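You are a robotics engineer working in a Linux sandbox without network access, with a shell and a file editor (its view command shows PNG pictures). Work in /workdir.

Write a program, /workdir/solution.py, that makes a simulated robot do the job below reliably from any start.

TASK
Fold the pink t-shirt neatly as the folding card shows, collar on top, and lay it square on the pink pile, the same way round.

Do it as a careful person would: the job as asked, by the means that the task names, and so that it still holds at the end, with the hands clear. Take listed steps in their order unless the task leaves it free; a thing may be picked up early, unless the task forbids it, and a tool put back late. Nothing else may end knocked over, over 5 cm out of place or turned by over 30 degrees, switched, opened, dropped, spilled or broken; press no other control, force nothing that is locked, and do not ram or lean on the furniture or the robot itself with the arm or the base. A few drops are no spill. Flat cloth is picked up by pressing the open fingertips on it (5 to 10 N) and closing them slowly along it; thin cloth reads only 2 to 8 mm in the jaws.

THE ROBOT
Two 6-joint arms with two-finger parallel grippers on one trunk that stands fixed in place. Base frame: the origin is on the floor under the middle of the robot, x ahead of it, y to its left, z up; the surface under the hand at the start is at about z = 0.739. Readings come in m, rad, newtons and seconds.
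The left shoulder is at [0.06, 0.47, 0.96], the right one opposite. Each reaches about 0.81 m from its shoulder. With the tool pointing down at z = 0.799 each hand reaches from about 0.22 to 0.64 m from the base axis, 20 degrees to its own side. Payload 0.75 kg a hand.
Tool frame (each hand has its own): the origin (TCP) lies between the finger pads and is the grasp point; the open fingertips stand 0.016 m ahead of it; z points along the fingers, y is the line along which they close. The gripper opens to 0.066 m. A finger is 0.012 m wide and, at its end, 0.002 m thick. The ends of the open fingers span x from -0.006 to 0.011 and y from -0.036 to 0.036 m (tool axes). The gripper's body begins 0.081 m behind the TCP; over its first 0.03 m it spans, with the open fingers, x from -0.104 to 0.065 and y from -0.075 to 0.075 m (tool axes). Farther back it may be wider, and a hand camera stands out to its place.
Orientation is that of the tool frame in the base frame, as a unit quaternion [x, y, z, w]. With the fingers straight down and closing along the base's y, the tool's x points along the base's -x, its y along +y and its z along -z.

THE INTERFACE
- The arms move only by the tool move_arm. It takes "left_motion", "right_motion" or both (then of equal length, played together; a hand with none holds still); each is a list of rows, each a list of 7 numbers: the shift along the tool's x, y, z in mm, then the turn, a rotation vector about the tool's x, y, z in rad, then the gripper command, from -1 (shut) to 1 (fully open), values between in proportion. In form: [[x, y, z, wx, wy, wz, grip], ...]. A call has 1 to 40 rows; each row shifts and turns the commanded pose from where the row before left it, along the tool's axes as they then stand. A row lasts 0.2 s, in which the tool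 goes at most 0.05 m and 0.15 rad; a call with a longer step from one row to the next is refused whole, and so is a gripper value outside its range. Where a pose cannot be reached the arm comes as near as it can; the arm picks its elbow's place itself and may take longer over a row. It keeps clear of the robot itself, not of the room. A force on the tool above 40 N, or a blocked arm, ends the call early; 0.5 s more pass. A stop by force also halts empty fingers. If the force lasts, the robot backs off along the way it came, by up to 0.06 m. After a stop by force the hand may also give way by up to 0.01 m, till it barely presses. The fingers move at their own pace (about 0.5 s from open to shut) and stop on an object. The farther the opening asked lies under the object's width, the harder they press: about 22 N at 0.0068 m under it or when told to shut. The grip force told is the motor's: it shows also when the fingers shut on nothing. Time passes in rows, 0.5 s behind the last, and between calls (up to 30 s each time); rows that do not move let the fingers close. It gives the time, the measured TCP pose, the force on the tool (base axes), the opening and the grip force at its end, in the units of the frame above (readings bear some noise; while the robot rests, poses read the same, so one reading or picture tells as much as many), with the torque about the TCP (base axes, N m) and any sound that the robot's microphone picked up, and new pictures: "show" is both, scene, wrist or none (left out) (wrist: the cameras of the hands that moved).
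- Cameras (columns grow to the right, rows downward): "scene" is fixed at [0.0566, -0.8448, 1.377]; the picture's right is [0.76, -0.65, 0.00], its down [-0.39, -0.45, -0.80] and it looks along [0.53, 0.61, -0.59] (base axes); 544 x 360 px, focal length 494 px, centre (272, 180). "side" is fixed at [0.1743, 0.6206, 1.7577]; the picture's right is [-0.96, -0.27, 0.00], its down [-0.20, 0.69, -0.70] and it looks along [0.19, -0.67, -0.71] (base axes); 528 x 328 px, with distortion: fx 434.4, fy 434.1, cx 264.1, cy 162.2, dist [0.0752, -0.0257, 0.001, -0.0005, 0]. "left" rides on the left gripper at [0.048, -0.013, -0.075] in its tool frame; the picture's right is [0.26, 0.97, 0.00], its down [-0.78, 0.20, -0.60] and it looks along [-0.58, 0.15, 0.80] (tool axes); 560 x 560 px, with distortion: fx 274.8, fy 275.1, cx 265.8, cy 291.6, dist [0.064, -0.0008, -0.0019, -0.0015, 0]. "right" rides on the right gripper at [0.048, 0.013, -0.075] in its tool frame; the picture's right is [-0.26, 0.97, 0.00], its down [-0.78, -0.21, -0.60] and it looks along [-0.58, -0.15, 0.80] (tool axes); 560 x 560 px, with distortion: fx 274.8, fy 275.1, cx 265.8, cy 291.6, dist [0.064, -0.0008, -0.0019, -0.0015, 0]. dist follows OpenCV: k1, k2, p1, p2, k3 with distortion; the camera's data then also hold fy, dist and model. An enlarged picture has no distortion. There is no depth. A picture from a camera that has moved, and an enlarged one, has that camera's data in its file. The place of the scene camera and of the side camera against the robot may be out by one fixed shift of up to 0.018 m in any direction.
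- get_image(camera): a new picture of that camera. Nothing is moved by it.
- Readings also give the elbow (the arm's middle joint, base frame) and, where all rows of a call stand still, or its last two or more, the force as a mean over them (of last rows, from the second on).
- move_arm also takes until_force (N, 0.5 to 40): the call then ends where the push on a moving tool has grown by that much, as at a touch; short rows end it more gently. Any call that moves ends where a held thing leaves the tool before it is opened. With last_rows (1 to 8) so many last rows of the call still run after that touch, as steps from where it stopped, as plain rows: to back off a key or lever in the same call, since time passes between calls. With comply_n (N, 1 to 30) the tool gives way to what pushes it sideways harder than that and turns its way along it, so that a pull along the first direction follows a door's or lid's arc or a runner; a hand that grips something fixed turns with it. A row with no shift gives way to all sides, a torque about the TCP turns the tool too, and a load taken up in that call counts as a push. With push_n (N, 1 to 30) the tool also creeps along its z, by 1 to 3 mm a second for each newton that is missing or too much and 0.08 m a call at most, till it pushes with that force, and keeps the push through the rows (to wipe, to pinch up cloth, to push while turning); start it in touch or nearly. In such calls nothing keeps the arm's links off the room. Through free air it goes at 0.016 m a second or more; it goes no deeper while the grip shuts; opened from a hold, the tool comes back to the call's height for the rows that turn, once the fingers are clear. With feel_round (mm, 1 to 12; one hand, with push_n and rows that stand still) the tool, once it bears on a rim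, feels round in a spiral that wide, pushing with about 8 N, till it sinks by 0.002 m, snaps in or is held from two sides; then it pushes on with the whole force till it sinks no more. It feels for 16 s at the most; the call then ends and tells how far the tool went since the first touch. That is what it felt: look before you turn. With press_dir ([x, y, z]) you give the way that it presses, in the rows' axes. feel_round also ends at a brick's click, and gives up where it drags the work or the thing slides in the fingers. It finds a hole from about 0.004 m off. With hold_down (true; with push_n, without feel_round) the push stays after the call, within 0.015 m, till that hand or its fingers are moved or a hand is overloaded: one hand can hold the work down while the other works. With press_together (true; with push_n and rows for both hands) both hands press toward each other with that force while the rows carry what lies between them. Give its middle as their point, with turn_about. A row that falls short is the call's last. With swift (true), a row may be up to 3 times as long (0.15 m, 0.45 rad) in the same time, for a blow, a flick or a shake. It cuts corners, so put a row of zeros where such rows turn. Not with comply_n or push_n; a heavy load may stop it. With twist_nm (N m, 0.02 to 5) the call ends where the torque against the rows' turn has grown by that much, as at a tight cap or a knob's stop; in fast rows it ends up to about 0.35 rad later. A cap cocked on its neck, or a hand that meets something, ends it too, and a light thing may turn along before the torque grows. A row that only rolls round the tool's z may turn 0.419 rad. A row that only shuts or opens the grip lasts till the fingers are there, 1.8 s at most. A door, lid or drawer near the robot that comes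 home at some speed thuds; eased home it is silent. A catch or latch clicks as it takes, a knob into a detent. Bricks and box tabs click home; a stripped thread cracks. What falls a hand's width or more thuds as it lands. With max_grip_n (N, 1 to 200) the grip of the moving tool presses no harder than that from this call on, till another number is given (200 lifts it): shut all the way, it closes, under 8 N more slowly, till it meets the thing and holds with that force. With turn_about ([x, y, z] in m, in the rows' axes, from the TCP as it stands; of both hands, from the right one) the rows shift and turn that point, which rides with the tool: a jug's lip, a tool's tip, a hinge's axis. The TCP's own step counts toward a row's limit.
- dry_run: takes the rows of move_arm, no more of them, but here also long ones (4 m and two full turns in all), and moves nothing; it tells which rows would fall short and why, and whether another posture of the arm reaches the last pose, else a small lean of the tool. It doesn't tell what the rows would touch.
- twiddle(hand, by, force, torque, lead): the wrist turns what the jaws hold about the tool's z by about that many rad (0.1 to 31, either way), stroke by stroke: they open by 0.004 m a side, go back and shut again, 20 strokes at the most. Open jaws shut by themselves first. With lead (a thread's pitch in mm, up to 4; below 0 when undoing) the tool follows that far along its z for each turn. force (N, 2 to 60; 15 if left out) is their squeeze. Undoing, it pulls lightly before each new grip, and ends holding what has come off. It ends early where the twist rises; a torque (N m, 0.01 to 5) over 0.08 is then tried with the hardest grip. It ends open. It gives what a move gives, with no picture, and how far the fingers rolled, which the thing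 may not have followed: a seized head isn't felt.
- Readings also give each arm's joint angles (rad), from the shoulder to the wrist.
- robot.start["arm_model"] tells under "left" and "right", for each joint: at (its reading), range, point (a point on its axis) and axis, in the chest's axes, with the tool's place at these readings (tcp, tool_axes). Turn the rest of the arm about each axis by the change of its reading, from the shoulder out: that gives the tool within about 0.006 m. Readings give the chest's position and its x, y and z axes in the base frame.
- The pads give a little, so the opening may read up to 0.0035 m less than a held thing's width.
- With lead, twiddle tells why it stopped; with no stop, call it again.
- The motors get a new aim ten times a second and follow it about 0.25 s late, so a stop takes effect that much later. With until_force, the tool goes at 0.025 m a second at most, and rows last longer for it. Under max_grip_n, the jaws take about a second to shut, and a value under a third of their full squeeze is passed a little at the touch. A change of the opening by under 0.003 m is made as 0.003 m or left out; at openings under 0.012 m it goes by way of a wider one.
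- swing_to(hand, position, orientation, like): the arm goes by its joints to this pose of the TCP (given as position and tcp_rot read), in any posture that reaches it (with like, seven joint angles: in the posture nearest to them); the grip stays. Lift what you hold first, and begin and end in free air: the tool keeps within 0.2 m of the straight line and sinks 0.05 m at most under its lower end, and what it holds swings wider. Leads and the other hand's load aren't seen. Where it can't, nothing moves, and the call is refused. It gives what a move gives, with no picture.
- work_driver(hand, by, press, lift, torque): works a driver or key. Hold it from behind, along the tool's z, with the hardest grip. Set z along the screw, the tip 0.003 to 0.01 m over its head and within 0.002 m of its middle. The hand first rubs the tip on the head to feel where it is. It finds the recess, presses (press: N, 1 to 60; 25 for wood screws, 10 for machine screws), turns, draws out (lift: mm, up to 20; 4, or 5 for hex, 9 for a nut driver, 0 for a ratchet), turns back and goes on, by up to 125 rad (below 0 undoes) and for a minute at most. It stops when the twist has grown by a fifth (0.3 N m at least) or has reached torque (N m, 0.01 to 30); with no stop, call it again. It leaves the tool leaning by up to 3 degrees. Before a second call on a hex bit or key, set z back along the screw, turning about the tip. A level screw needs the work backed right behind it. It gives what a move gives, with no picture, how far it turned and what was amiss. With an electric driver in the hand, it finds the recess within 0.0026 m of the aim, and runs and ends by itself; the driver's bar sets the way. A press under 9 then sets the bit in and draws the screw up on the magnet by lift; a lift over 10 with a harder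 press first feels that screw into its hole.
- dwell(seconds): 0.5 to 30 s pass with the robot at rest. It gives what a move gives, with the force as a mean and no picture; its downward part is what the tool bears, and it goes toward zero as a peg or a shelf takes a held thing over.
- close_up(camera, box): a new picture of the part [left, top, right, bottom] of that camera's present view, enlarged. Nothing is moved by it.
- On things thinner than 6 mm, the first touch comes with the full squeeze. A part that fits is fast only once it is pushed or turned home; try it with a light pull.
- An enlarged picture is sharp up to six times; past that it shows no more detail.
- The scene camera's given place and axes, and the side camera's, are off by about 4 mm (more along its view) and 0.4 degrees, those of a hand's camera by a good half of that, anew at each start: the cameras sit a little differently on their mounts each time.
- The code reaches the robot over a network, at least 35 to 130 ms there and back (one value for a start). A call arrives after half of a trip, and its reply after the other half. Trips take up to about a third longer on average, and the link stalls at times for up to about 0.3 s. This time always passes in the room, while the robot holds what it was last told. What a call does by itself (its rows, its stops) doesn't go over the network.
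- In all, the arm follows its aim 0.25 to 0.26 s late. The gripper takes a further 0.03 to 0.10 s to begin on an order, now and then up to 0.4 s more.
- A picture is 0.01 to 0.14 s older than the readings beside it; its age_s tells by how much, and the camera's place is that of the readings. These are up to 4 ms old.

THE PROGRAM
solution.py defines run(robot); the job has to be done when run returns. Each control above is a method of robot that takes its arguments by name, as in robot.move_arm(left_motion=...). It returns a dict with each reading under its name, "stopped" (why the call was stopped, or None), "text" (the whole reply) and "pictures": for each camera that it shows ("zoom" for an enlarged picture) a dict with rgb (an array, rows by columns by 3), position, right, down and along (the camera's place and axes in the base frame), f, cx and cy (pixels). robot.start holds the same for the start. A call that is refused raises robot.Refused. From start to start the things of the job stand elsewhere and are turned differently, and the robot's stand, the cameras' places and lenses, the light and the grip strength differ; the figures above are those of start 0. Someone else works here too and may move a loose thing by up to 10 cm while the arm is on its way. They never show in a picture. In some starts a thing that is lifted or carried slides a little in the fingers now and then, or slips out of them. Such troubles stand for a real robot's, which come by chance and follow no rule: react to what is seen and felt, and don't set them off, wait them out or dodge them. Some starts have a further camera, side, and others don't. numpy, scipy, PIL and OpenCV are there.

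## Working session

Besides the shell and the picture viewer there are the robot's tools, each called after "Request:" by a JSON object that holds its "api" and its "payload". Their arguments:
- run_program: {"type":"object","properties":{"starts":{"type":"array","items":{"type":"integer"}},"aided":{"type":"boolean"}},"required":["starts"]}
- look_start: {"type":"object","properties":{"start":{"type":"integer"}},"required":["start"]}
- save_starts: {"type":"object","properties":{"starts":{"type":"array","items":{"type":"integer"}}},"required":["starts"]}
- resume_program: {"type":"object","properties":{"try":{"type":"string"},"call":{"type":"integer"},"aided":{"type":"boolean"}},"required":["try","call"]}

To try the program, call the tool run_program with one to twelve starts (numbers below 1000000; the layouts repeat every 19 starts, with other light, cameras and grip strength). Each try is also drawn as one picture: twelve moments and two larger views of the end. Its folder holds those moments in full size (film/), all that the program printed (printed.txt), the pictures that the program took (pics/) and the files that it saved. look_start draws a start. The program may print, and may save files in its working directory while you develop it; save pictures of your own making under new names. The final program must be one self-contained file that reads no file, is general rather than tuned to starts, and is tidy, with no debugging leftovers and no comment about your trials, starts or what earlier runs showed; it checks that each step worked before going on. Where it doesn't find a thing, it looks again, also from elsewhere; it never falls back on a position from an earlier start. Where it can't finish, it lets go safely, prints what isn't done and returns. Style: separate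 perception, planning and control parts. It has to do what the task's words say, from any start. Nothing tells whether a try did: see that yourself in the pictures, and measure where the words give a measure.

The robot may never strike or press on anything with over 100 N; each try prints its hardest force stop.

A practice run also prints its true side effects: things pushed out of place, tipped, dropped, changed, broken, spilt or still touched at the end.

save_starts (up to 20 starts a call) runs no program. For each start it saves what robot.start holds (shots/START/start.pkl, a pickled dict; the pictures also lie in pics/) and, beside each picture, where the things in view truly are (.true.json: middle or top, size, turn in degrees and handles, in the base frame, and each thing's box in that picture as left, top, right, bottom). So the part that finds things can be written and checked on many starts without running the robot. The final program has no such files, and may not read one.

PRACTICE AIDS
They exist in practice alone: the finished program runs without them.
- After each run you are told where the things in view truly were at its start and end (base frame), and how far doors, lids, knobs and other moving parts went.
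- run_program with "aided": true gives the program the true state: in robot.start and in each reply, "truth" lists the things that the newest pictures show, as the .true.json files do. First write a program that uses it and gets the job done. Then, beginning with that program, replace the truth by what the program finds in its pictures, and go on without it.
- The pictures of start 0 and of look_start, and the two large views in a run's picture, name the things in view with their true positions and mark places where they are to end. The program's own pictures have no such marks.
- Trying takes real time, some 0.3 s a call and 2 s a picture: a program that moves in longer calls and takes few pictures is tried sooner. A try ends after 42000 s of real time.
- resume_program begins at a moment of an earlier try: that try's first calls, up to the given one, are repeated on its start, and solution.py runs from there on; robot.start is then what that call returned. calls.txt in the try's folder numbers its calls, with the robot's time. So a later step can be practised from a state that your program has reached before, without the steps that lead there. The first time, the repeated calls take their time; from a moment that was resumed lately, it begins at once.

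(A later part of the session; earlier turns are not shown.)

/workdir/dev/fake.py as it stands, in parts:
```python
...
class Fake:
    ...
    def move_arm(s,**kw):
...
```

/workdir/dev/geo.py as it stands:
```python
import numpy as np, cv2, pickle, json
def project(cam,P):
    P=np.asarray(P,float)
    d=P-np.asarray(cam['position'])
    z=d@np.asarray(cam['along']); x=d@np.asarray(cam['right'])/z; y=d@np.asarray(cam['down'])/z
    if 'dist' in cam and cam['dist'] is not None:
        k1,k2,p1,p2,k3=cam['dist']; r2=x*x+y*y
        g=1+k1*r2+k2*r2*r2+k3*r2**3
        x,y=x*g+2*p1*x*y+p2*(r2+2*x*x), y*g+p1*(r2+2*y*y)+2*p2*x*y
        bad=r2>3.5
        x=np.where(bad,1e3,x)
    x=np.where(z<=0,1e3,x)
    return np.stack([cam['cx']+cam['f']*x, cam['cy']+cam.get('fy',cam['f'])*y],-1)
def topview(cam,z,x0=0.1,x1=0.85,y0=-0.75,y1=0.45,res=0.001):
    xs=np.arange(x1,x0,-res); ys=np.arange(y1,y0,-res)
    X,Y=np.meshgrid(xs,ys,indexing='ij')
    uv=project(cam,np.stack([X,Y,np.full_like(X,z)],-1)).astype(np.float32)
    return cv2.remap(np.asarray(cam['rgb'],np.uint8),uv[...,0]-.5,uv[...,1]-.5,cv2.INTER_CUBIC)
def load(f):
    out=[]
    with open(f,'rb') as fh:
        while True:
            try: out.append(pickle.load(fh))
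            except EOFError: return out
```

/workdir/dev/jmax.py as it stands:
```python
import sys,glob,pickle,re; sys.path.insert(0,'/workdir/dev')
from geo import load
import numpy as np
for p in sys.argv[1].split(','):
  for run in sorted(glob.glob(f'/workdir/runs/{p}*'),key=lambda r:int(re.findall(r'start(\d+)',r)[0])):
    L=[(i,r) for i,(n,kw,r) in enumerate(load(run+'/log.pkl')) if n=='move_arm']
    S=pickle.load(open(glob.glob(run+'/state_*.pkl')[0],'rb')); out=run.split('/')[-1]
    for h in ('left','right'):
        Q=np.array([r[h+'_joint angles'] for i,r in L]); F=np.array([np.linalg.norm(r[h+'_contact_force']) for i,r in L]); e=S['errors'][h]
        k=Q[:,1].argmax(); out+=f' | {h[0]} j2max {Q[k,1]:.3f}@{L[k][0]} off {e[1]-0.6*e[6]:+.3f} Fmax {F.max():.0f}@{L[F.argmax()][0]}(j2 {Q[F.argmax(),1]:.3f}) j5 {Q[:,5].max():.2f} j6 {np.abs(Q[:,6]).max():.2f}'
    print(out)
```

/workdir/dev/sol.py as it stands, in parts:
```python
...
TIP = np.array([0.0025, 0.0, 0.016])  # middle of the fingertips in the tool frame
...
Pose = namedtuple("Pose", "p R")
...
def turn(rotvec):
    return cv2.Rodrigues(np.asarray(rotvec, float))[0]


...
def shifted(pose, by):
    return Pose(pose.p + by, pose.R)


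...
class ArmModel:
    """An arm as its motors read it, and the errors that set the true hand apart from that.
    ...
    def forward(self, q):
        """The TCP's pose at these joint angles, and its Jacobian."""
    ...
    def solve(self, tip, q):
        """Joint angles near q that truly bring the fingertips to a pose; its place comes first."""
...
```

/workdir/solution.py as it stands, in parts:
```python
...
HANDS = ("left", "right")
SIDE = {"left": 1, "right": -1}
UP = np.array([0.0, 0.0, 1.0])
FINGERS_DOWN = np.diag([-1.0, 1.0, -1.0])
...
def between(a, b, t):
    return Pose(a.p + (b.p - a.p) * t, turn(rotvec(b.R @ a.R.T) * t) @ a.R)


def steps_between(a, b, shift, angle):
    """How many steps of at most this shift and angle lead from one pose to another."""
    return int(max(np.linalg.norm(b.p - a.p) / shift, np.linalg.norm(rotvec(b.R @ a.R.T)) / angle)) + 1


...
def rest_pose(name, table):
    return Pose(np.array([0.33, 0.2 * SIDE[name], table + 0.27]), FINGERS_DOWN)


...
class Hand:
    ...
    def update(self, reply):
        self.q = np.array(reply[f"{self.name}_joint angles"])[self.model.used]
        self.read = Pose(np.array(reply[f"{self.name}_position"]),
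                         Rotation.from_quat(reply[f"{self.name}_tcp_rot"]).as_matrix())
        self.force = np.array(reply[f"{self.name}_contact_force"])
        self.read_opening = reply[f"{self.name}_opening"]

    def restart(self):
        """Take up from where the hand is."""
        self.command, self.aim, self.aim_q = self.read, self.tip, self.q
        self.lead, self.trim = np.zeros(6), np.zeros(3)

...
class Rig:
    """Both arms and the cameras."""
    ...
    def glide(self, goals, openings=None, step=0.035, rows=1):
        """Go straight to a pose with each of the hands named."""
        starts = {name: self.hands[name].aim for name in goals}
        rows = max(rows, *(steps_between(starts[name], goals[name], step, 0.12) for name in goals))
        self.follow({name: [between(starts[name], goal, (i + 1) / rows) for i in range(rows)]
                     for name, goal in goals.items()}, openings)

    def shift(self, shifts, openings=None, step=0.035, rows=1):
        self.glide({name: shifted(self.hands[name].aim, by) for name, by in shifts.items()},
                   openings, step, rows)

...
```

```bash
cd /workdir && python3 dev/jmax.py 020,021,025; python3 - <<'E'
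import pickle,numpy as np
s=pickle.load(open('/workdir/shots/0/start.pkl','rb'))
m=s['arm_model']['left']
for k in m: print(k,np.round(np.array(m[k],float),3).tolist())
E
```

```text
020_start0 | l j2max 1.190@63 off +0.004 Fmax 17@57(j2 1.124) j5 1.43 j6 2.46 | r j2max 1.215@72 off -0.000 Fmax 15@36(j2 1.011) j5 1.91 j6 2.39
020_start1 | l j2max 1.164@60 off +0.006 Fmax 17@46(j2 1.075) j5 1.51 j6 2.49 | r j2max 1.213@87 off +0.001 Fmax 16@135(j2 1.145) j5 1.97 j6 2.31
020_start2 | l j2max 1.178@86 off -0.007 Fmax 18@76(j2 1.105) j5 1.52 j6 2.51 | r j2max 1.225@94 off +0.002 Fmax 16@53(j2 1.009) j5 1.94 j6 2.37
020_start5 | l j2max 1.178@61 off +0.002 Fmax 18@101(j2 0.572) j5 1.50 j6 2.46 | r j2max 1.210@89 off -0.003 Fmax 17@31(j2 1.110) j5 1.90 j6 2.38
020_start6 | l j2max 1.162@57 off +0.003 Fmax 16@57(j2 1.162) j5 1.50 j6 2.50 | r j2max 1.213@86 off -0.002 Fmax 16@56(j2 1.134) j5 1.94 j6 2.28
020_start8 | l j2max 1.194@46 off +0.001 Fmax 17@47(j2 1.108) j5 1.51 j6 2.46 | r j2max 1.213@70 off -0.004 Fmax 21@120(j2 1.121) j5 1.98 j6 2.35
020_start9 | l j2max 1.178@57 off +0.001 Fmax 17@45(j2 1.089) j5 1.44 j6 2.44 | r j2max 1.203@85 off +0.000 Fmax 17@31(j2 1.096) j5 2.01 j6 2.35
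020_start10 | l j2max 1.168@61 off +0.002 Fmax 15@46(j2 1.068) j5 1.47 j6 2.45 | r j2max 1.213@89 off -0.003 Fmax 17@77(j2 1.082) j5 2.00 j6 2.28
020_start11 | l j2max 1.169@47 off -0.001 Fmax 16@68(j2 1.028) j5 1.49 j6 2.58 | r j2max 1.222@76 off -0.003 Fmax 16@109(j2 1.148) j5 1.94 j6 2.31
020_start12 | l j2max 1.157@75 off +0.002 Fmax 16@43(j2 1.087) j5 1.59 j6 2.56 | r j2max 1.210@86 off -0.001 Fmax 19@132(j2 1.141) j5 2.06 j6 2.32
020_start14 | l j2max 1.190@58 off -0.001 Fmax 16@59(j2 1.103) j5 1.48 j6 2.51 | r j2max 1.218@84 off -0.002 Fmax 17@69(j2 1.037) j5 1.94 j6 2.32
020_start15 | l j2max 1.166@59 off -0.001 Fmax 16@108(j2 1.140) j5 1.46 j6 2.44 | r j2max 1.215@84 off -0.000 Fmax 22@99(j2 0.562) j5 2.00 j6 2.41
021_start1 | l j2max 1.218@60 off +0.006 Fmax 16@113(j2 1.040) j5 1.51 j6 2.55 | r j2max 1.222@32 off +0.000 Fmax 17@134(j2 1.180) j5 2.17 j6 2.40
021_start2 | l j2max 1.225@82 off -0.006 Fmax 18@79(j2 1.045) j5 1.53 j6 2.55 | r j2max 1.222@53 off +0.002 Fmax 17@105(j2 0.553) j5 1.94 j6 2.47
021_start3 | l j2max 1.225@75 off +0.000 Fmax 16@70(j2 0.981) j5 1.52 j6 2.50 | r j2max 1.237@85 off -0.001 Fmax 16@133(j2 0.691) j5 2.12 j6 2.44
021_start4 | l j2max 1.206@74 off +0.002 Fmax 17@77(j2 1.101) j5 1.50 j6 2.49 | r j2max 1.220@49 off +0.002 Fmax 18@96(j2 0.548) j5 2.03 j6 2.46
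021_start6 | l j2max 1.211@56 off +0.002 Fmax 17@70(j2 1.063) j5 1.49 j6 2.53 | r j2max 1.223@82 off -0.002 Fmax 17@30(j2 1.136) j5 1.94 j6 2.38
021_start7 | l j2max 1.234@79 off -0.006 Fmax 18@74(j2 1.052) j5 1.52 j6 2.52 | r j2max 1.223@54 off +0.002 Fmax 17@107(j2 1.168) j5 2.11 j6 2.42
021_start9 | l j2max 1.215@56 off +0.001 Fmax 15@69(j2 1.056) j5 1.45 j6 2.52 | r j2max 1.218@30 off +0.000 Fmax 24@66(j2 1.030) j5 2.01 j6 2.43
021_start11 | l j2max 1.204@45 off -0.001 Fmax 16@46(j2 1.124) j5 1.48 j6 2.63 | r j2max 1.227@72 off -0.003 Fmax 17@95(j2 1.182) j5 1.94 j6 2.40
021_start13 | l j2max 1.208@57 off -0.002 Fmax 19@78(j2 1.187) j5 1.48 j6 2.68 | r j2max 1.218@30 off +0.000 Fmax 16@73(j2 1.138) j5 1.88 j6 2.40
021_start16 | l j2max 1.230@80 off -0.002 Fmax 17@81(j2 1.127) j5 1.50 j6 2.51 | r j2max 1.236@91 off -0.001 Fmax 18@45(j2 1.044) j5 2.07 j6 2.41
021_start17 | l j2max 1.234@80 off -0.004 Fmax 16@75(j2 1.072) j5 1.50 j6 2.48 | r j2max 1.223@57 off -0.000 Fmax 21@43(j2 1.199) j5 1.96 j6 2.46
021_start18 | l j2max 1.230@74 off -0.004 Fmax 16@44(j2 1.136) j5 1.51 j6 2.48 | r j2max 1.222@30 off +0.000 Fmax 18@66(j2 1.042) j5 2.09 j6 2.43
025_start1000 | l j2max 1.230@71 off +0.002 Fmax 17@67(j2 1.065) j5 1.59 j6 2.64 | r j2max 1.216@79 off -0.004 Fmax 18@103(j2 1.051) j5 2.05 j6 2.37
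025_start1002 | l j2max 1.227@61 off -0.001 Fmax 18@78(j2 1.218) j5 1.52 j6 2.60 | r j2max 1.223@84 off -0.002 Fmax 17@35(j2 1.148) j5 1.96 j6 2.40
025_start1003 | l j2max 1.185@60 off -0.001 Fmax 18@61(j2 1.108) j5 1.51 j6 2.56 | r j2max 1.241@89 off +0.002 Fmax 15@46(j2 1.047) j5 2.10 j6 2.46
025_start1005 | l j2max 1.234@77 off -0.000 Fmax 17@43(j2 1.068) j5 1.51 j6 2.50 | r j2max 1.222@83 off -0.001 Fmax 19@51(j2 1.211) j5 1.98 j6 2.48
025_start1007 | l j2max 1.206@46 off -0.000 Fmax 40@63(j2 1.183) j5 1.45 j6 2.00 | r j2max 1.229@37 off -0.002 Fmax 18@85(j2 1.103) j5 1.90 j6 1.82
025_start1008 | l j2max 1.210@58 off -0.001 Fmax 18@78(j2 1.180) j5 1.49 j6 2.54 | r j2max 1.225@30 off +0.001 Fmax 15@83(j2 1.178) j5 2.16 j6 2.40
025_start1009 | l j2max 1.234@75 off -0.006 Fmax 18@76(j2 1.127) j5 1.51 j6 2.57 | r j2max 1.236@86 off +0.001 Fmax 19@97(j2 0.560) j5 1.93 j6 2.46
025_start1012 | l j2max 1.208@61 off +0.001 Fmax 17@81(j2 1.058) j5 1.54 j6 2.57 | r j2max 1.213@90 off -0.002 Fmax 19@52(j2 1.150) j5 1.94 j6 2.43
025_start1015 | l j2max 1.225@64 off -0.002 Fmax 25@82(j2 0.578) j5 1.49 j6 2.53 | r j2max 1.229@39 off -0.001 Fmax 19@56(j2 1.154) j5 2.00 j6 2.40
025_start1016 | l j2max 1.210@56 off -0.001 Fmax 16@71(j2 1.192) j5 1.48 j6 2.52 | r j2max 1.227@79 off +0.005 Fmax 17@101(j2 1.052) j5 2.08 j6 2.42
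025_start1017 | l j2max 1.220@65 off +0.004 Fmax 17@116(j2 1.028) j5 1.48 j6 2.45 | r j2max 1.227@28 off -0.003 Fmax 16@81(j2 1.150) j5 2.00 j6 2.43
025_start1018 | l j2max 1.222@48 off +0.000 Fmax 18@35(j2 1.127) j5 1.49 j6 2.65 | r j2max 1.210@74 off -0.001 Fmax 18@39(j2 1.194) j5 1.94 j6 2.39
at [0.899, 0.259, 0.0, 1.264, 0.001, 1.643, 0.894]
range [[-3.054, 3.054], [-1.815, 1.222], [0.0, 0.0], [0.035, 3.107], [-3.054, 3.054], [-1.833, 2.199], [-3.054, 3.054]]
point [[0.06, 0.47, -0.048], [0.06, 0.47, 0.0], [0.06, 0.47, 0.0], [0.144, 0.365, 0.275], [0.268, 0.209, 0.284], [0.33, 0.13, 0.289], [0.328, 0.132, 0.184]]
axis [[0.0, 0.0, -1.0], [0.783, 0.622, 0.0], [0.0, 0.0, 0.0], [0.783, 0.622, 0.0], [-0.622, 0.782, -0.048], [0.783, 0.622, -0.001], [0.016, -0.018, 1.0]]
slides [0.0, 0.0, 0.0, 0.0, 0.0, 0.0, 0.0]
tcp [0.327, 0.134, 0.09]
tool_axes [[-1.0, 0.004, 0.015], [0.004, 1.0, 0.018], [-0.015, 0.018, -1.0]]
```

```bash
cd /workdir && cat dev/geo.py | head -30; python3 - <<'E'
import sys,pickle,numpy as np
sys.path.insert(0,'/workdir/dev')
from geo import load
from sol import *
np.set_printoptions(precision=3,suppress=True,linewidth=200)
L=load('/workdir/runs/025_start1007/log.pkl')
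st=L[0][2]; m=ArmModel(st,'left')
c=Pose(np.array(st['left_position']),Rotation.from_quat(st['left_tcp_rot']).as_matrix()); qc=np.array(st['left_joint angles'])[m.used]
print(np.array(st['arm_model']['left']['range']).tolist())
for i,(n,kw,r) in enumerate(L):
    if n!='move_arm': continue
    for row in kw.get('left_motion',[]):
        row=np.array(row); c=Pose(c.p+c.R@row[:3]/1000,c.R@turn(row[3:6]))
        lim=m.limits.copy(); m.limits=lim+[[-1,1]]; qc=m.solve(shifted(c,c.R@TIP),qc); m.limits=lim
    q=np.array(r['left_joint angles'])[m.used]; P,J=m.forward(q)
    tau=J.T@np.r_[r['left_contact_force'],r['left_wrist_torque']]
    if 'left_motion' in kw and i>=25: print(i,'q',q[:3],'cmd-q',(qc-q),'tau',np.round(tau,1),'elbow',r['left_elbow'])
print(L[63][2]['text'])
print(L[104][2]['text'])
E
```

```text
import numpy as np, cv2, pickle, json
def project(cam,P):
    P=np.asarray(P,float)
    d=P-np.asarray(cam['position'])
    z=d@np.asarray(cam['along']); x=d@np.asarray(cam['right'])/z; y=d@np.asarray(cam['down'])/z
    if 'dist' in cam and cam['dist'] is not None:
        k1,k2,p1,p2,k3=cam['dist']; r2=x*x+y*y
        g=1+k1*r2+k2*r2*r2+k3*r2**3
        x,y=x*g+2*p1*x*y+p2*(r2+2*x*x), y*g+p1*(r2+2*y*y)+2*p2*x*y
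        bad=r2>3.5
        x=np.where(bad,1e3,x)
    x=np.where(z<=0,1e3,x)
    return np.stack([cam['cx']+cam['f']*x, cam['cy']+cam.get('fy',cam['f'])*y],-1)
def topview(cam,z,x0=0.1,x1=0.85,y0=-0.75,y1=0.45,res=0.001):
    xs=np.arange(x1,x0,-res); ys=np.arange(y1,y0,-res)
    X,Y=np.meshgrid(xs,ys,indexing='ij')
    uv=project(cam,np.stack([X,Y,np.full_like(X,z)],-1)).astype(np.float32)
    return cv2.remap(np.asarray(cam['rgb'],np.uint8),uv[...,0]-.5,uv[...,1]-.5,cv2.INTER_CUBIC)
def load(f):
    out=[]
    with open(f,'rb') as fh:
        while True:
            try: out.append(pickle.load(fh))
            except EOFError: return out
[[-3.05433, 3.05433], [-1.81514, 1.22173], [0.0, 0.0], [0.03491, 3.10669], [-3.05433, 3.05433], [-1.8326, 2.19911], [-3.05433, 3.05433]]
25 q [1.176 0.878 1.056] cmd-q [ 0.003  0.015 -0.029  0.011  0.017  0.003] tau [-0.1  1.4  3.1 -0.2  2.1 -0.1] elbow [0.163, 0.2218, 1.106]
28 q [1.176 0.913 1.058] cmd-q [0.004 0.01  0.003 0.005 0.002 0.001] tau [ 0.8 -1.9 -1.4  0.3 -0.4 -0. ] elbow [0.165, 0.2169, 1.0959]
30 q [1.176 0.946 1.058] cmd-q [ 0.004  0.02   0.005  0.006 -0.024  0.002] tau [ 0.5 -3.9  1.4  0.1  3.  -0.1] elbow [0.1672, 0.2131, 1.087]
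32 q [1.171 0.92  1.107] cmd-q [-0.007 -0.006  0.027  0.005 -0.006 -0.007] tau [ 0.6 -4.3 -4.6  0.3 -2.   0. ] elbow [0.1669, 0.217, 1.095]
33 q [1.141 0.803 1.237] cmd-q [-0.003 -0.023  0.012  0.005 -0.008 -0.005] tau [-0.5 -0.2 -2.8 -0.1 -2.1  0.1] elbow [0.1671, 0.2358, 1.1259]
34 q [1.161 1.166 0.538] cmd-q [ 0.006 -0.017  0.039  0.007 -0.031  0.001] tau [ 0.1 -1.3 -1.2  0.  -0.6 -0. ] elbow [0.1791, 0.196, 1.0241]
35 q [1.138 1.141 0.55 ] cmd-q [-0.004 -0.037  0.028  0.006 -0.017 -0.008] tau [ 0.2  1.4  0.1  0.1 -0.8  0.1] elbow [0.1851, 0.2001, 1.031]
37 q [1.012 0.747 1.611] cmd-q [-0.    -0.015  0.012  0.021 -0.007 -0.015] tau [-0.4  1.2 -1.3  0.1 -0.7  0. ] elbow [0.191, 0.2601, 1.1401]
39 q [1.012 0.717 1.632] cmd-q [-0.005 -0.019  0.013  0.029 -0.001 -0.022] tau [-0.3  1.5 -1.1  0.1 -0.8  0. ] elbow [0.1878, 0.2651, 1.147]
40 q [0.991 0.527 1.677] cmd-q [-0.    -0.019 -0.002  0.009 -0.003 -0.004] tau [ 0.4  2.3  1.7 -0.2  0.4 -0. ] elbow [0.1711, 0.2998, 1.1889]
41 q [0.504 0.342 1.243] cmd-q [ 0.004 -0.012 -0.016 -0.01  -0.001 -0.005] tau [0.6 1.3 1.1 0.1 0.2 0.1] elbow [0.197, 0.394, 1.223]
44 q [1.101 1.101 0.565] cmd-q [-0.    -0.001  0.005  0.006 -0.012  0.006] tau [-0.5  1.7  3.  -0.3  2.8 -0. ] elbow [0.193, 0.207, 1.042]
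45 q [1.101 1.194 0.546] cmd-q [-0.     0.002  0.021  0.006 -0.015 -0.001] tau [-0.3 -2.1 -0.1 -0.1  1.2  0. ] elbow [0.196, 0.202, 1.0149]
46 q [1.138 1.206 0.583] cmd-q [ 0.005  0.01   0.032  0.012 -0.025 -0.008] tau [ 0.4 -2.7 -0.7  0.1  0.6  0. ] elbow [0.186, 0.1961, 1.0118]
47 q [1.14  1.152 0.546] cmd-q [ 0.003 -0.042  0.026  0.012 -0.01  -0.008] tau [ 0.   1.  -0.7  0.  -1.4 -0. ] elbow [0.1849, 0.1989, 1.0279]
48 q [0.588 0.379 1.218] cmd-q [ 0.005 -0.015 -0.015 -0.006 -0.001  0.001] tau [ 0.   1.8  1.5 -0.2  0.4  0.1] elbow [0.1979, 0.378, 1.2169]
51 q [1.11  1.101 0.597] cmd-q [ 0.001  0.008 -0.01   0.013  0.005 -0.001] tau [-0.  -1.4 -1.7 -0.1 -1.1 -0.1] elbow [0.191, 0.206, 1.043]
52 q [1.112 1.197 0.553] cmd-q [-0.001  0.007  0.026  0.007 -0.025 -0.001] tau [ 0.4 -1.5  1.6  0.2  3.   0.1] elbow [0.1941, 0.2, 1.014]
53 q [1.127 1.204 0.59 ] cmd-q [ 0.01   0.012  0.021  0.014 -0.009 -0.003] tau [-1.1 -4.9 -3.1 -0.2 -1.1 -0. ] elbow [0.1892, 0.198, 1.0121]
54 q [1.134 1.145 0.565] cmd-q [ 0.003 -0.039  0.012  0.012 -0.016 -0.005] tau [-0.3  2.5  1.4 -0.2  0.3 -0.1] elbow [0.186, 0.1998, 1.03]
55 q [0.599 0.344 1.283] cmd-q [ 0.001 -0.017 -0.009  0.002  0.004 -0.009] tau [-0.1  1.3  0.1 -0.  -0.5  0.1] elbow [0.1901, 0.381, 1.222]
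58 q [0.627 1.122 0.59 ] cmd-q [-0.004  0.006 -0.009 -0.005 -0.001  0.009] tau [ 0.4  2.1  3.5  0.3  3.  -0. ] elbow [0.3, 0.2958, 1.0358]
61 q [0.627 1.15  0.609] cmd-q [ 0.     0.008  0.004 -0.013 -0.002 -0.002] tau [ 0.2 -1.7 -1.4  0.  -0.7  0.1] elbow [0.301, 0.295, 1.028]
62 q [0.628 1.178 0.613] cmd-q [-0.001  0.02  -0.002 -0.005 -0.011  0.005] tau [-0.2 -3.9  0.9 -0.1  3.3 -0. ] elbow [0.3031, 0.294, 1.0201]
63 q [0.63  1.183 0.538] cmd-q [ 0.006  0.03   0.036 -0.013 -0.033  0.009] tau [-1.5 -0.1  5.3 -0.3  6.7 -0.1] elbow [0.303, 0.2929, 1.018]
64 q [0.63  1.182 0.548] cmd-q [ 0.007 -0.038  0.03  -0.012 -0.011  0.001] tau [-0.6 -0.3 -1.4 -0.2 -1.6  0.1] elbow [0.3019, 0.2932, 1.0191]
65 q [0.63  1.154 0.562] cmd-q [-0.003 -0.043  0.037 -0.008 -0.013  0.001] tau [ 0.7 -1.4 -3.4  0.  -3.5  0. ] elbow [0.3009, 0.294, 1.027]
67 q [0.616 1.164 0.576] cmd-q [-0.003 -0.01   0.039 -0.005 -0.016 -0.003] tau [ 0.1 -2.7 -1.9 -0.  -0.8  0.1] elbow [0.304, 0.297, 1.0241]
68 q [0.616 1.183 0.581] cmd-q [-0.003  0.01   0.034 -0.012 -0.024  0.013] tau [-0.4 -0.7  2.1 -0.2  3.  -0.1] elbow [0.3049, 0.2969, 1.018]
69 q [0.614 1.183 0.581] cmd-q [-0.001  0.013  0.032 -0.011 -0.026  0.014] tau [-0.3 -0.1  3.4 -0.1  4.3 -0.1] elbow [0.3049, 0.2969, 1.018]
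70 q [0.616 1.183 0.543] cmd-q [ 0.007  0.029  0.031 -0.014 -0.024  0.009] tau [-0.9 -0.2  4.2 -0.2  5.4  0. ] elbow [0.3049, 0.2969, 1.018]
71 q [0.618 1.175 0.562] cmd-q [ 0.006 -0.032  0.016 -0.006 -0.002 -0.001] tau [-0.3 -0.7 -3.  -0.1 -3.3  0.1] elbow [0.304, 0.2961, 1.0209]
72 q [0.616 1.14  0.585] cmd-q [-0.003 -0.032  0.016 -0.007 -0.008 -0.001] tau [ 0.5 -1.  -3.2  0.  -3.3  0.1] elbow [0.3029, 0.298, 1.0309]
74 q [0.611 1.152 0.588] cmd-q [-0.003  0.012 -0.013 -0.003  0.006 -0.005] tau [-0.2 -0.5  0.5 -0.   0.9  0.1] elbow [0.304, 0.299, 1.0279]
75 q [0.611 1.183 0.572] cmd-q [-0.003  0.02   0.011 -0.01  -0.014  0.009] tau [-0.6  0.3  3.3 -0.2  3.9 -0.1] elbow [0.306, 0.2979, 1.018]
76 q [0.611 1.183 0.572] cmd-q [-0.003  0.023  0.01  -0.011 -0.009  0.006] tau [ 0.2 -0.2  2.3  0.   3.  -0.1] elbow [0.306, 0.2979, 1.018]
77 q [0.611 1.183 0.571] cmd-q [-0.003  0.027  0.008 -0.01  -0.012  0.007] tau [ 0.1  1.7  5.5  0.1  5.8 -0.1] elbow [0.306, 0.2979, 1.018]
78 q [0.613 1.183 0.559] cmd-q [ 0.005  0.032  0.014 -0.011 -0.018  0.008] tau [-1.1  0.9  5.5 -0.2  6.3 -0.1] elbow [0.306, 0.2979, 1.018]
79 q [0.613 1.18  0.559] cmd-q [ 0.005 -0.034  0.019 -0.008 -0.015  0.002] tau [-0.1 -0.6 -2.8 -0.1 -3.   0. ] elbow [0.3061, 0.2978, 1.0191]
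80 q [0.613 1.094 0.562] cmd-q [ 0.005 -0.032  0.022 -0.004 -0.011 -0.001] tau [ 0.2 -0.5 -2.8 -0.  -3.2  0. ] elbow [0.3, 0.3009, 1.0449]
81 q [0.763 0.091 1.578] cmd-q [ 0.009 -0.009  0.002 -0.001  0.009 -0.003] tau [ 0.2 -0.4 -2.3  0.2 -1.5  0. ] elbow [0.123, 0.41, 1.2531]
86 q [0.6   0.333 1.278] cmd-q [ 0.005  0.019 -0.03  -0.008  0.007  0.003] tau [ 0.3  1.1  3.1 -0.2  2.   0. ] elbow [0.188, 0.3831, 1.224]
89 q [0.611 1.121 0.588] cmd-q [-0.004 -0.001  0.002 -0.007 -0.009  0.005] tau [ 0.   1.7  3.3  0.   3.  -0.1] elbow [0.3031, 0.3, 1.0372]
92 q [0.611 1.15  0.588] cmd-q [-0.001  0.008 -0.002 -0.007 -0.005  0.005] tau [-0.6 -0.2  0.7 -0.2  1.  -0. ] elbow [0.3042, 0.299, 1.028]
93 q [0.611 1.183 0.59 ] cmd-q [-0.001  0.014  0.005 -0.01  -0.011  0.004] tau [ 0.2  0.8  3.1  0.1  3.3 -0. ] elbow [0.3058, 0.2981, 1.0179]
94 q [0.611 1.183 0.59 ] cmd-q [-0.001  0.019  0.002 -0.01  -0.01   0.005] tau [-0.1 -0.4  2.2 -0.   2.9 -0. ] elbow [0.3058, 0.2981, 1.0179]
95 q [0.611 1.183 0.59 ] cmd-q [-0.001  0.023 -0.    -0.01  -0.01   0.006] tau [-0.1  0.   2.7 -0.   3.3 -0.1] elbow [0.3058, 0.2981, 1.0179]
96 q [0.611 1.183 0.586] cmd-q [-0.001  0.027  0.001 -0.008 -0.013  0.006] tau [-0.5  0.8  4.8 -0.1  5.3 -0.1] elbow [0.3058, 0.2981, 1.0179]
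97 q [0.613 1.183 0.581] cmd-q [ 0.006  0.033  0.019 -0.011 -0.015  0.003] tau [ 0.  -3.4  0.  -0.   2.  -0.1] elbow [0.3061, 0.297, 1.018]
98 q [0.688 1.1   0.574] cmd-q [ 0.001 -0.038  0.01  -0.01  -0.017  0.011] tau [ 0.   2.   1.   0.   0.1 -0.1] elbow [0.288, 0.2829, 1.0431]
99 q [0.473 1.051 0.616] cmd-q [-0.002 -0.039  0.027 -0.004 -0.007 -0.005] tau [-0.2 -1.5 -3.7 -0.  -3.7  0. ] elbow [0.318, 0.3381, 1.0581]
100 q [0.595 1.045 0.559] cmd-q [ 0.002 -0.026  0.02  -0.005 -0.024 -0.001] tau [ 0.4  2.   2.4  0.1  1.9 -0. ] elbow [0.3001, 0.308, 1.0591]
102 q [0.733 1.187 0.576] cmd-q [ 0.005  0.029  0.029 -0.006 -0.019 -0.005] tau [-0.1 -3.2 -0.   0.1  1.4  0.1] elbow [0.2831, 0.2691, 1.017]
104 q [0.737 1.182 0.536] cmd-q [ 0.006  0.034  0.029 -0.003 -0.029  0.007] tau [-0.1 -1.4 -1.7  0.1 -1.2  0.1] elbow [0.282, 0.2679, 1.0191]
105 q [0.733 0.948 0.611] cmd-q [ 0.01   0.014  0.02  -0.01  -0.025  0.009] tau [-0.3  0.3 -2.1  0.  -2.4  0.1] elbow [0.2671, 0.284, 1.0869]
106 q [0.766 0.08  1.592] cmd-q [ 0.014  0.036  0.017  0.006 -0.007  0.018] tau [ 0.  -0.2 -2.3  0.1 -1.6 -0.1] elbow [0.1201, 0.4119, 1.254]
clock: 88.2
left_position: [0.6059, 0.1068, 0.7848]
left_tcp_rot: [-0.243, 0.956, -0.068, 0.149]
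left_contact_force: [-30.9, 23.5, 10.4]
left_wrist_torque: [-0.02, -0.1, -0.07]
left_opening: 0.0
left_grasp_force: 26.0
left_joint angles: [0.63, 1.183, 0.0, 0.538, -0.155, 1.127, 1.175]
left_elbow: [0.303, 0.2929, 1.018]
right_position: [0.3296, 0.0518, 0.758]
right_tcp_rot: [0.008, 0.999, -0.016, 0.042]
right_contact_force: [5.9, 13.7, 1.5]
right_wrist_torque: [-0.1, 0.02, -0.05]
right_opening: 0.0019
right_grasp_force: 32.7
right_joint angles: [1.124, 1.124, 0.0, 0.712, -0.093, 1.3, 1.164]
right_elbow: [0.1881, -0.2029, 1.0359]
left joints allow a turn about the tool's z of: [4.189, -1.745]
right joints allow a turn about the tool's z of: [1.745, -4.189]
chest position: [-0.0001, 0.0, 0.96]
chest axes: [[1.0, 0.0, 0.0], [0.0, 1.0, 0.0], [0.0, 0.0, 1.0]]
clock: 136.3
left_position: [0.5895, -0.0205, 0.8193]
left_tcp_rot: [0.222, 0.917, -0.177, 0.281]
left_contact_force: [5.8, -5.3, 0.6]
left_wrist_torque: [0.06, 0.13, 0.03]
left_opening: 0.018
left_grasp_force: 0.0
left_joint angles: [0.737, 1.182, 0.0, 0.536, 0.058, 0.75, 0.23]
left_elbow: [0.282, 0.2679, 1.0191]
right_position: [0.3184, 0.0366, 0.7707]
right_tcp_rot: [0.004, 0.95, 0.311, 0.011]
right_contact_force: [-3.6, -4.4, 3.2]
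right_wrist_torque: [0.02, -0.02, -0.06]
right_opening: 0.0182
right_grasp_force: 0.0
right_joint angles: [0.991, 0.747, 0.0, 1.587, 0.92, 0.393, 0.208]
right_elbow: [0.196, -0.263, 1.1401]
left joints allow a turn about the tool's z of: [3.316, -2.793]
right joints allow a turn about the tool's z of: [2.793, -3.316]
chest position: [-0.0001, 0.0, 0.96]
chest axes: [[1.0, 0.0, 0.0], [0.0, 1.0, 0.0], [0.0, 0.0, 1.0]]
stops so far: 1, the hardest at 40 N
stopped in row 2 (left hand): the force on the tool passed its limit at 40 N (the readings are from after the stop); the commanded pose is now the measured one
```

```bash
cd /workdir && ls runs/025_start1007 runs/025_start1007/film runs/025_start1007/pics | head -90
```

```text
runs/025_start1007:
calls.txt
dev.txt
film
film.png
log.pkl
pics
printed.txt
s_L1.png
s_L2.png
s_Lrel.png
s_Lx1.png
s_Lxrel.png
s_Rrel.png
s_Rx1.png
solution.py
state_43.pkl
state_50.pkl
state_57.pkl
state_88.pkl
views.pkl

runs/025_start1007/film:
00_0s.png
01_12s.png
02_26s.png
03_38s.png
04_52s.png
05_65s.png
06_78s.png
07_88s.png
08_99s.png
09_112s.png
10_128s.png
11_141s.png

runs/025_start1007/pics:
000_left.json
000_left.png
000_right.json
000_right.png
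000_scene.json
000_scene.png
000_side.json
000_side.png
002_left.json
002_left.png
003_right.json
003_right.png
006_left.json
006_left.png
007_right.json
007_right.png
009_left.json
009_left.png
010_right.json
010_right.png
013_left.json
013_left.png
014_right.json
014_right.png
016_left.json
016_left.png
017_right.json
017_right.png
020_left.json
020_left.png
021_right.json
021_right.png
023_right.json
023_right.png
026_right.json
026_right.png
028_right.json
028_right.png
030_right.json
030_right.png
032_left.json
032_left.png
042_right.json
042_right.png
045_zoom.json
045_zoom.png
050_left.json
050_left.png
051_right.json
051_right.png
059_left.json
059_left.png
060_right.json
```

View /workdir/runs/025_start1007/film/07_88s.png

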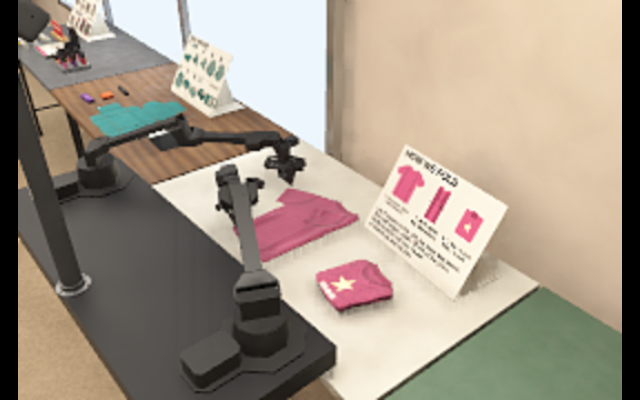

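```bash
cd /workdir && python3 - <<'E'
import sys,pickle,glob,numpy as np
sys.path.insert(0,'/workdir/dev')
from geo import load
from sol import *
np.set_printoptions(precision=3,suppress=True,linewidth=200)
L=load('/workdir/runs/025_start1007/log.pkl')
st=L[0][2]; m=ArmModel(st,'left')
for i in (58,63,70,77,78,96):
    r=L[i][2]; q=np.array(r['left_joint angles'])[m.used]; P,J=m.forward(q)
    print(i,r['left_contact_force'],'per joint:',[np.round(np.linalg.inv(J.T)[:3,k],1).tolist() for k in (0,1,2,4)])
# largest j2 per q1 bin per run for the left arm
for run in sorted(glob.glob('/workdir/runs/02[015]_*')):
    L=load(run+'/log.pkl'); out=run.split('/')[-1]
    for h in ('left','right'):
        Q=np.array([r[h+'_joint angles'] for n,kw,r in L if n=='move_arm'])
        out+=' |'+' '.join('%.3f'%Q[(Q[:,0]>a)&(Q[:,0]<=b),1].max(initial=0) for a,b in ((-1,0.3),(0.3,0.55),(0.55,0.7),(0.7,0.9),(0.9,1.4)))
    print(out)
E
```

```text
58 [-13.8, 8.4, 0.6] per joint: [[-1.0, -1.4, 0.0], [6.8, -4.9, -1.2], [-13.6, 9.9, -1.0], [6.6, -5.1, 2.2]]
63 [-30.9, 23.5, 10.4] per joint: [[-1.0, -1.4, 0.0], [7.8, -5.7, -1.5], [-15.7, 11.4, -0.4], [7.6, -5.9, 1.9]]
70 [-24.9, 18.2, 8.6] per joint: [[-1.0, -1.4, 0.0], [7.7, -5.5, -1.5], [-15.6, 11.0, -0.4], [7.7, -5.7, 1.9]]
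77 [-26.3, 17.4, 6.7] per joint: [[-1.0, -1.4, 0.0], [7.2, -5.0, -1.6], [-14.5, 10.2, -0.1], [7.2, -5.2, 1.7]]
78 [-28.4, 21.1, 8.5] per joint: [[-1.0, -1.4, 0.0], [7.4, -5.2, -1.6], [-14.9, 10.5, -0.2], [7.4, -5.4, 1.8]]
96 [-23.8, 16.8, 7.5] per joint: [[-1.0, -1.4, 0.0], [6.9, -4.8, -1.7], [-13.9, 9.8, 0.0], [6.9, -5.0, 1.7]]
020_start0 |0.059 1.007 1.152 1.190 1.176 |0.682 1.145 1.215 1.178 1.133
020_start1 |0.000 1.026 1.131 1.140 1.164 |0.670 0.813 1.213 1.187 1.173
020_start10 |0.000 0.819 1.124 1.133 1.168 |0.740 0.749 1.213 1.180 1.187
020_start11 |0.000 0.812 1.138 1.143 1.169 |0.878 0.780 1.222 1.192 1.096
020_start12 |0.000 1.012 1.121 1.157 1.152 |0.593 1.030 1.210 1.141 1.157
020_start14 |0.000 1.014 1.159 1.175 1.190 |0.922 0.902 1.213 1.218 1.206
020_start15 |0.000 0.906 1.141 1.155 1.166 |0.778 1.103 1.213 1.215 1.206
020_start2 |0.000 1.148 1.152 1.178 1.168 |0.806 1.138 1.225 1.182 1.192
020_start5 |0.000 1.058 1.161 1.161 1.178 |0.593 0.773 1.210 1.196 1.192
020_start6 |0.079 1.009 1.115 1.122 1.162 |0.735 0.759 1.213 1.178 1.168
020_start8 |0.045 1.004 1.147 1.166 1.194 |0.600 1.126 1.213 1.176 1.162
020_start9 |0.000 0.922 1.129 1.162 1.178 |0.813 1.070 1.203 1.201 1.194
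021_start1 |0.000 0.855 1.152 1.194 1.218 |0.744 0.885 1.201 1.210 1.222
021_start11 |0.040 0.829 1.138 1.197 1.204 |0.606 0.777 1.215 1.227 1.164
021_start13 |0.000 0.867 1.141 1.201 1.208 |0.646 0.820 1.208 1.211 1.218
021_start16 |0.000 1.122 1.220 1.230 1.216 |1.225 1.225 1.236 1.232 1.218
021_start17 |0.000 1.232 1.225 1.234 1.220 |0.623 1.199 1.223 1.216 1.206
021_start18 |0.000 0.916 1.164 1.230 1.216 |1.026 0.864 1.216 1.215 1.222
021_start2 |0.000 1.171 1.203 1.225 1.223 |0.806 1.107 1.218 1.222 1.201
021_start3 |0.000 0.981 1.216 1.225 1.220 |1.005 1.131 1.237 1.220 1.213
021_start4 |0.000 1.148 1.190 1.206 1.194 |0.764 1.213 1.213 1.220 1.211
021_start6 |0.079 0.833 1.162 1.210 1.211 |0.724 0.761 1.218 1.223 1.210
021_start7 |0.000 1.066 1.213 1.234 1.218 |1.007 1.183 1.222 1.223 1.210
021_start9 |0.000 0.918 1.150 1.213 1.215 |0.812 1.059 1.218 1.211 1.218
025_start1000 |0.000 1.042 1.197 1.230 1.206 |0.621 1.187 1.216 1.216 1.211
025_start1002 |0.000 1.005 1.154 1.220 1.227 |0.892 0.895 1.218 1.223 1.213
025_start1003 |0.000 0.892 1.117 1.175 1.185 |0.792 1.196 1.241 1.225 1.216
025_start1005 |0.000 1.124 1.227 1.234 1.218 |0.546 1.183 1.216 1.222 1.220
025_start1007 |0.045 1.051 1.183 1.187 1.206 |0.375 1.203 1.222 1.229 1.210
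025_start1008 |0.000 0.864 1.155 1.180 1.210 |0.752 0.819 1.208 1.223 1.225
025_start1009 |0.000 1.194 1.213 1.234 1.218 |0.812 1.119 1.236 1.225 1.222
025_start1012 |0.045 0.935 1.140 1.180 1.208 |0.539 0.757 1.213 1.197 1.210
025_start1015 |0.035 1.052 1.218 1.225 1.215 |0.607 1.208 1.218 1.229 1.208
025_start1016 |0.000 0.901 1.126 1.194 1.210 |0.791 1.075 1.227 1.206 1.208
025_start1017 |0.000 0.820 1.154 1.182 1.220 |0.744 0.745 1.213 1.223 1.227
025_start1018 |0.000 0.820 1.154 1.203 1.222 |0.576 0.773 1.204 1.210 1.134
```

```bash
cd /workdir && cat > dev/e11.py <<'E'

def run(robot):
    rig=Rig(robot)
    for name in HANDS:
        H=rig.hands[name]; other=HANDS[name=='left']
        rig.glide({other:Pose(np.array([0.3,0.35*SIDE[other],1.05]),FINGERS_DOWN)},step=0.045)
        for q1,q3 in ((0.65,0.58),(0.65,0.75),(1.1,0.58)):
            out=[]
            for j2 in (1.10,1.15,1.18,1.20,1.215):
                goal=H.model.forward(np.array([q1,j2,q3,0,0.35 if q3>0.6 else 0.7,0.3]))[0]
                start=H.command; n=steps_between(start,goal,0.04,0.12)
                r=robot.move_arm(**{name+'_motion':[H.row(between(start,goal,(i+1)/n),0.066) for i in range(n)]})
                H.update(r)
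                if r['stopped']: H.restart(); out.append('STOP')
                out.append(f'{H.q[1]:.3f}/{np.linalg.norm(H.force):.0f}')
            print(name,q1,q3,*out)
        H.restart()
        rig.shift({name:UP*0.12}); rig.glide({name:rest_pose(name,0.78)},step=0.045)
E
cat dev/src/*.py dev/e11.py > solution.py
```

```text
(no output)
```

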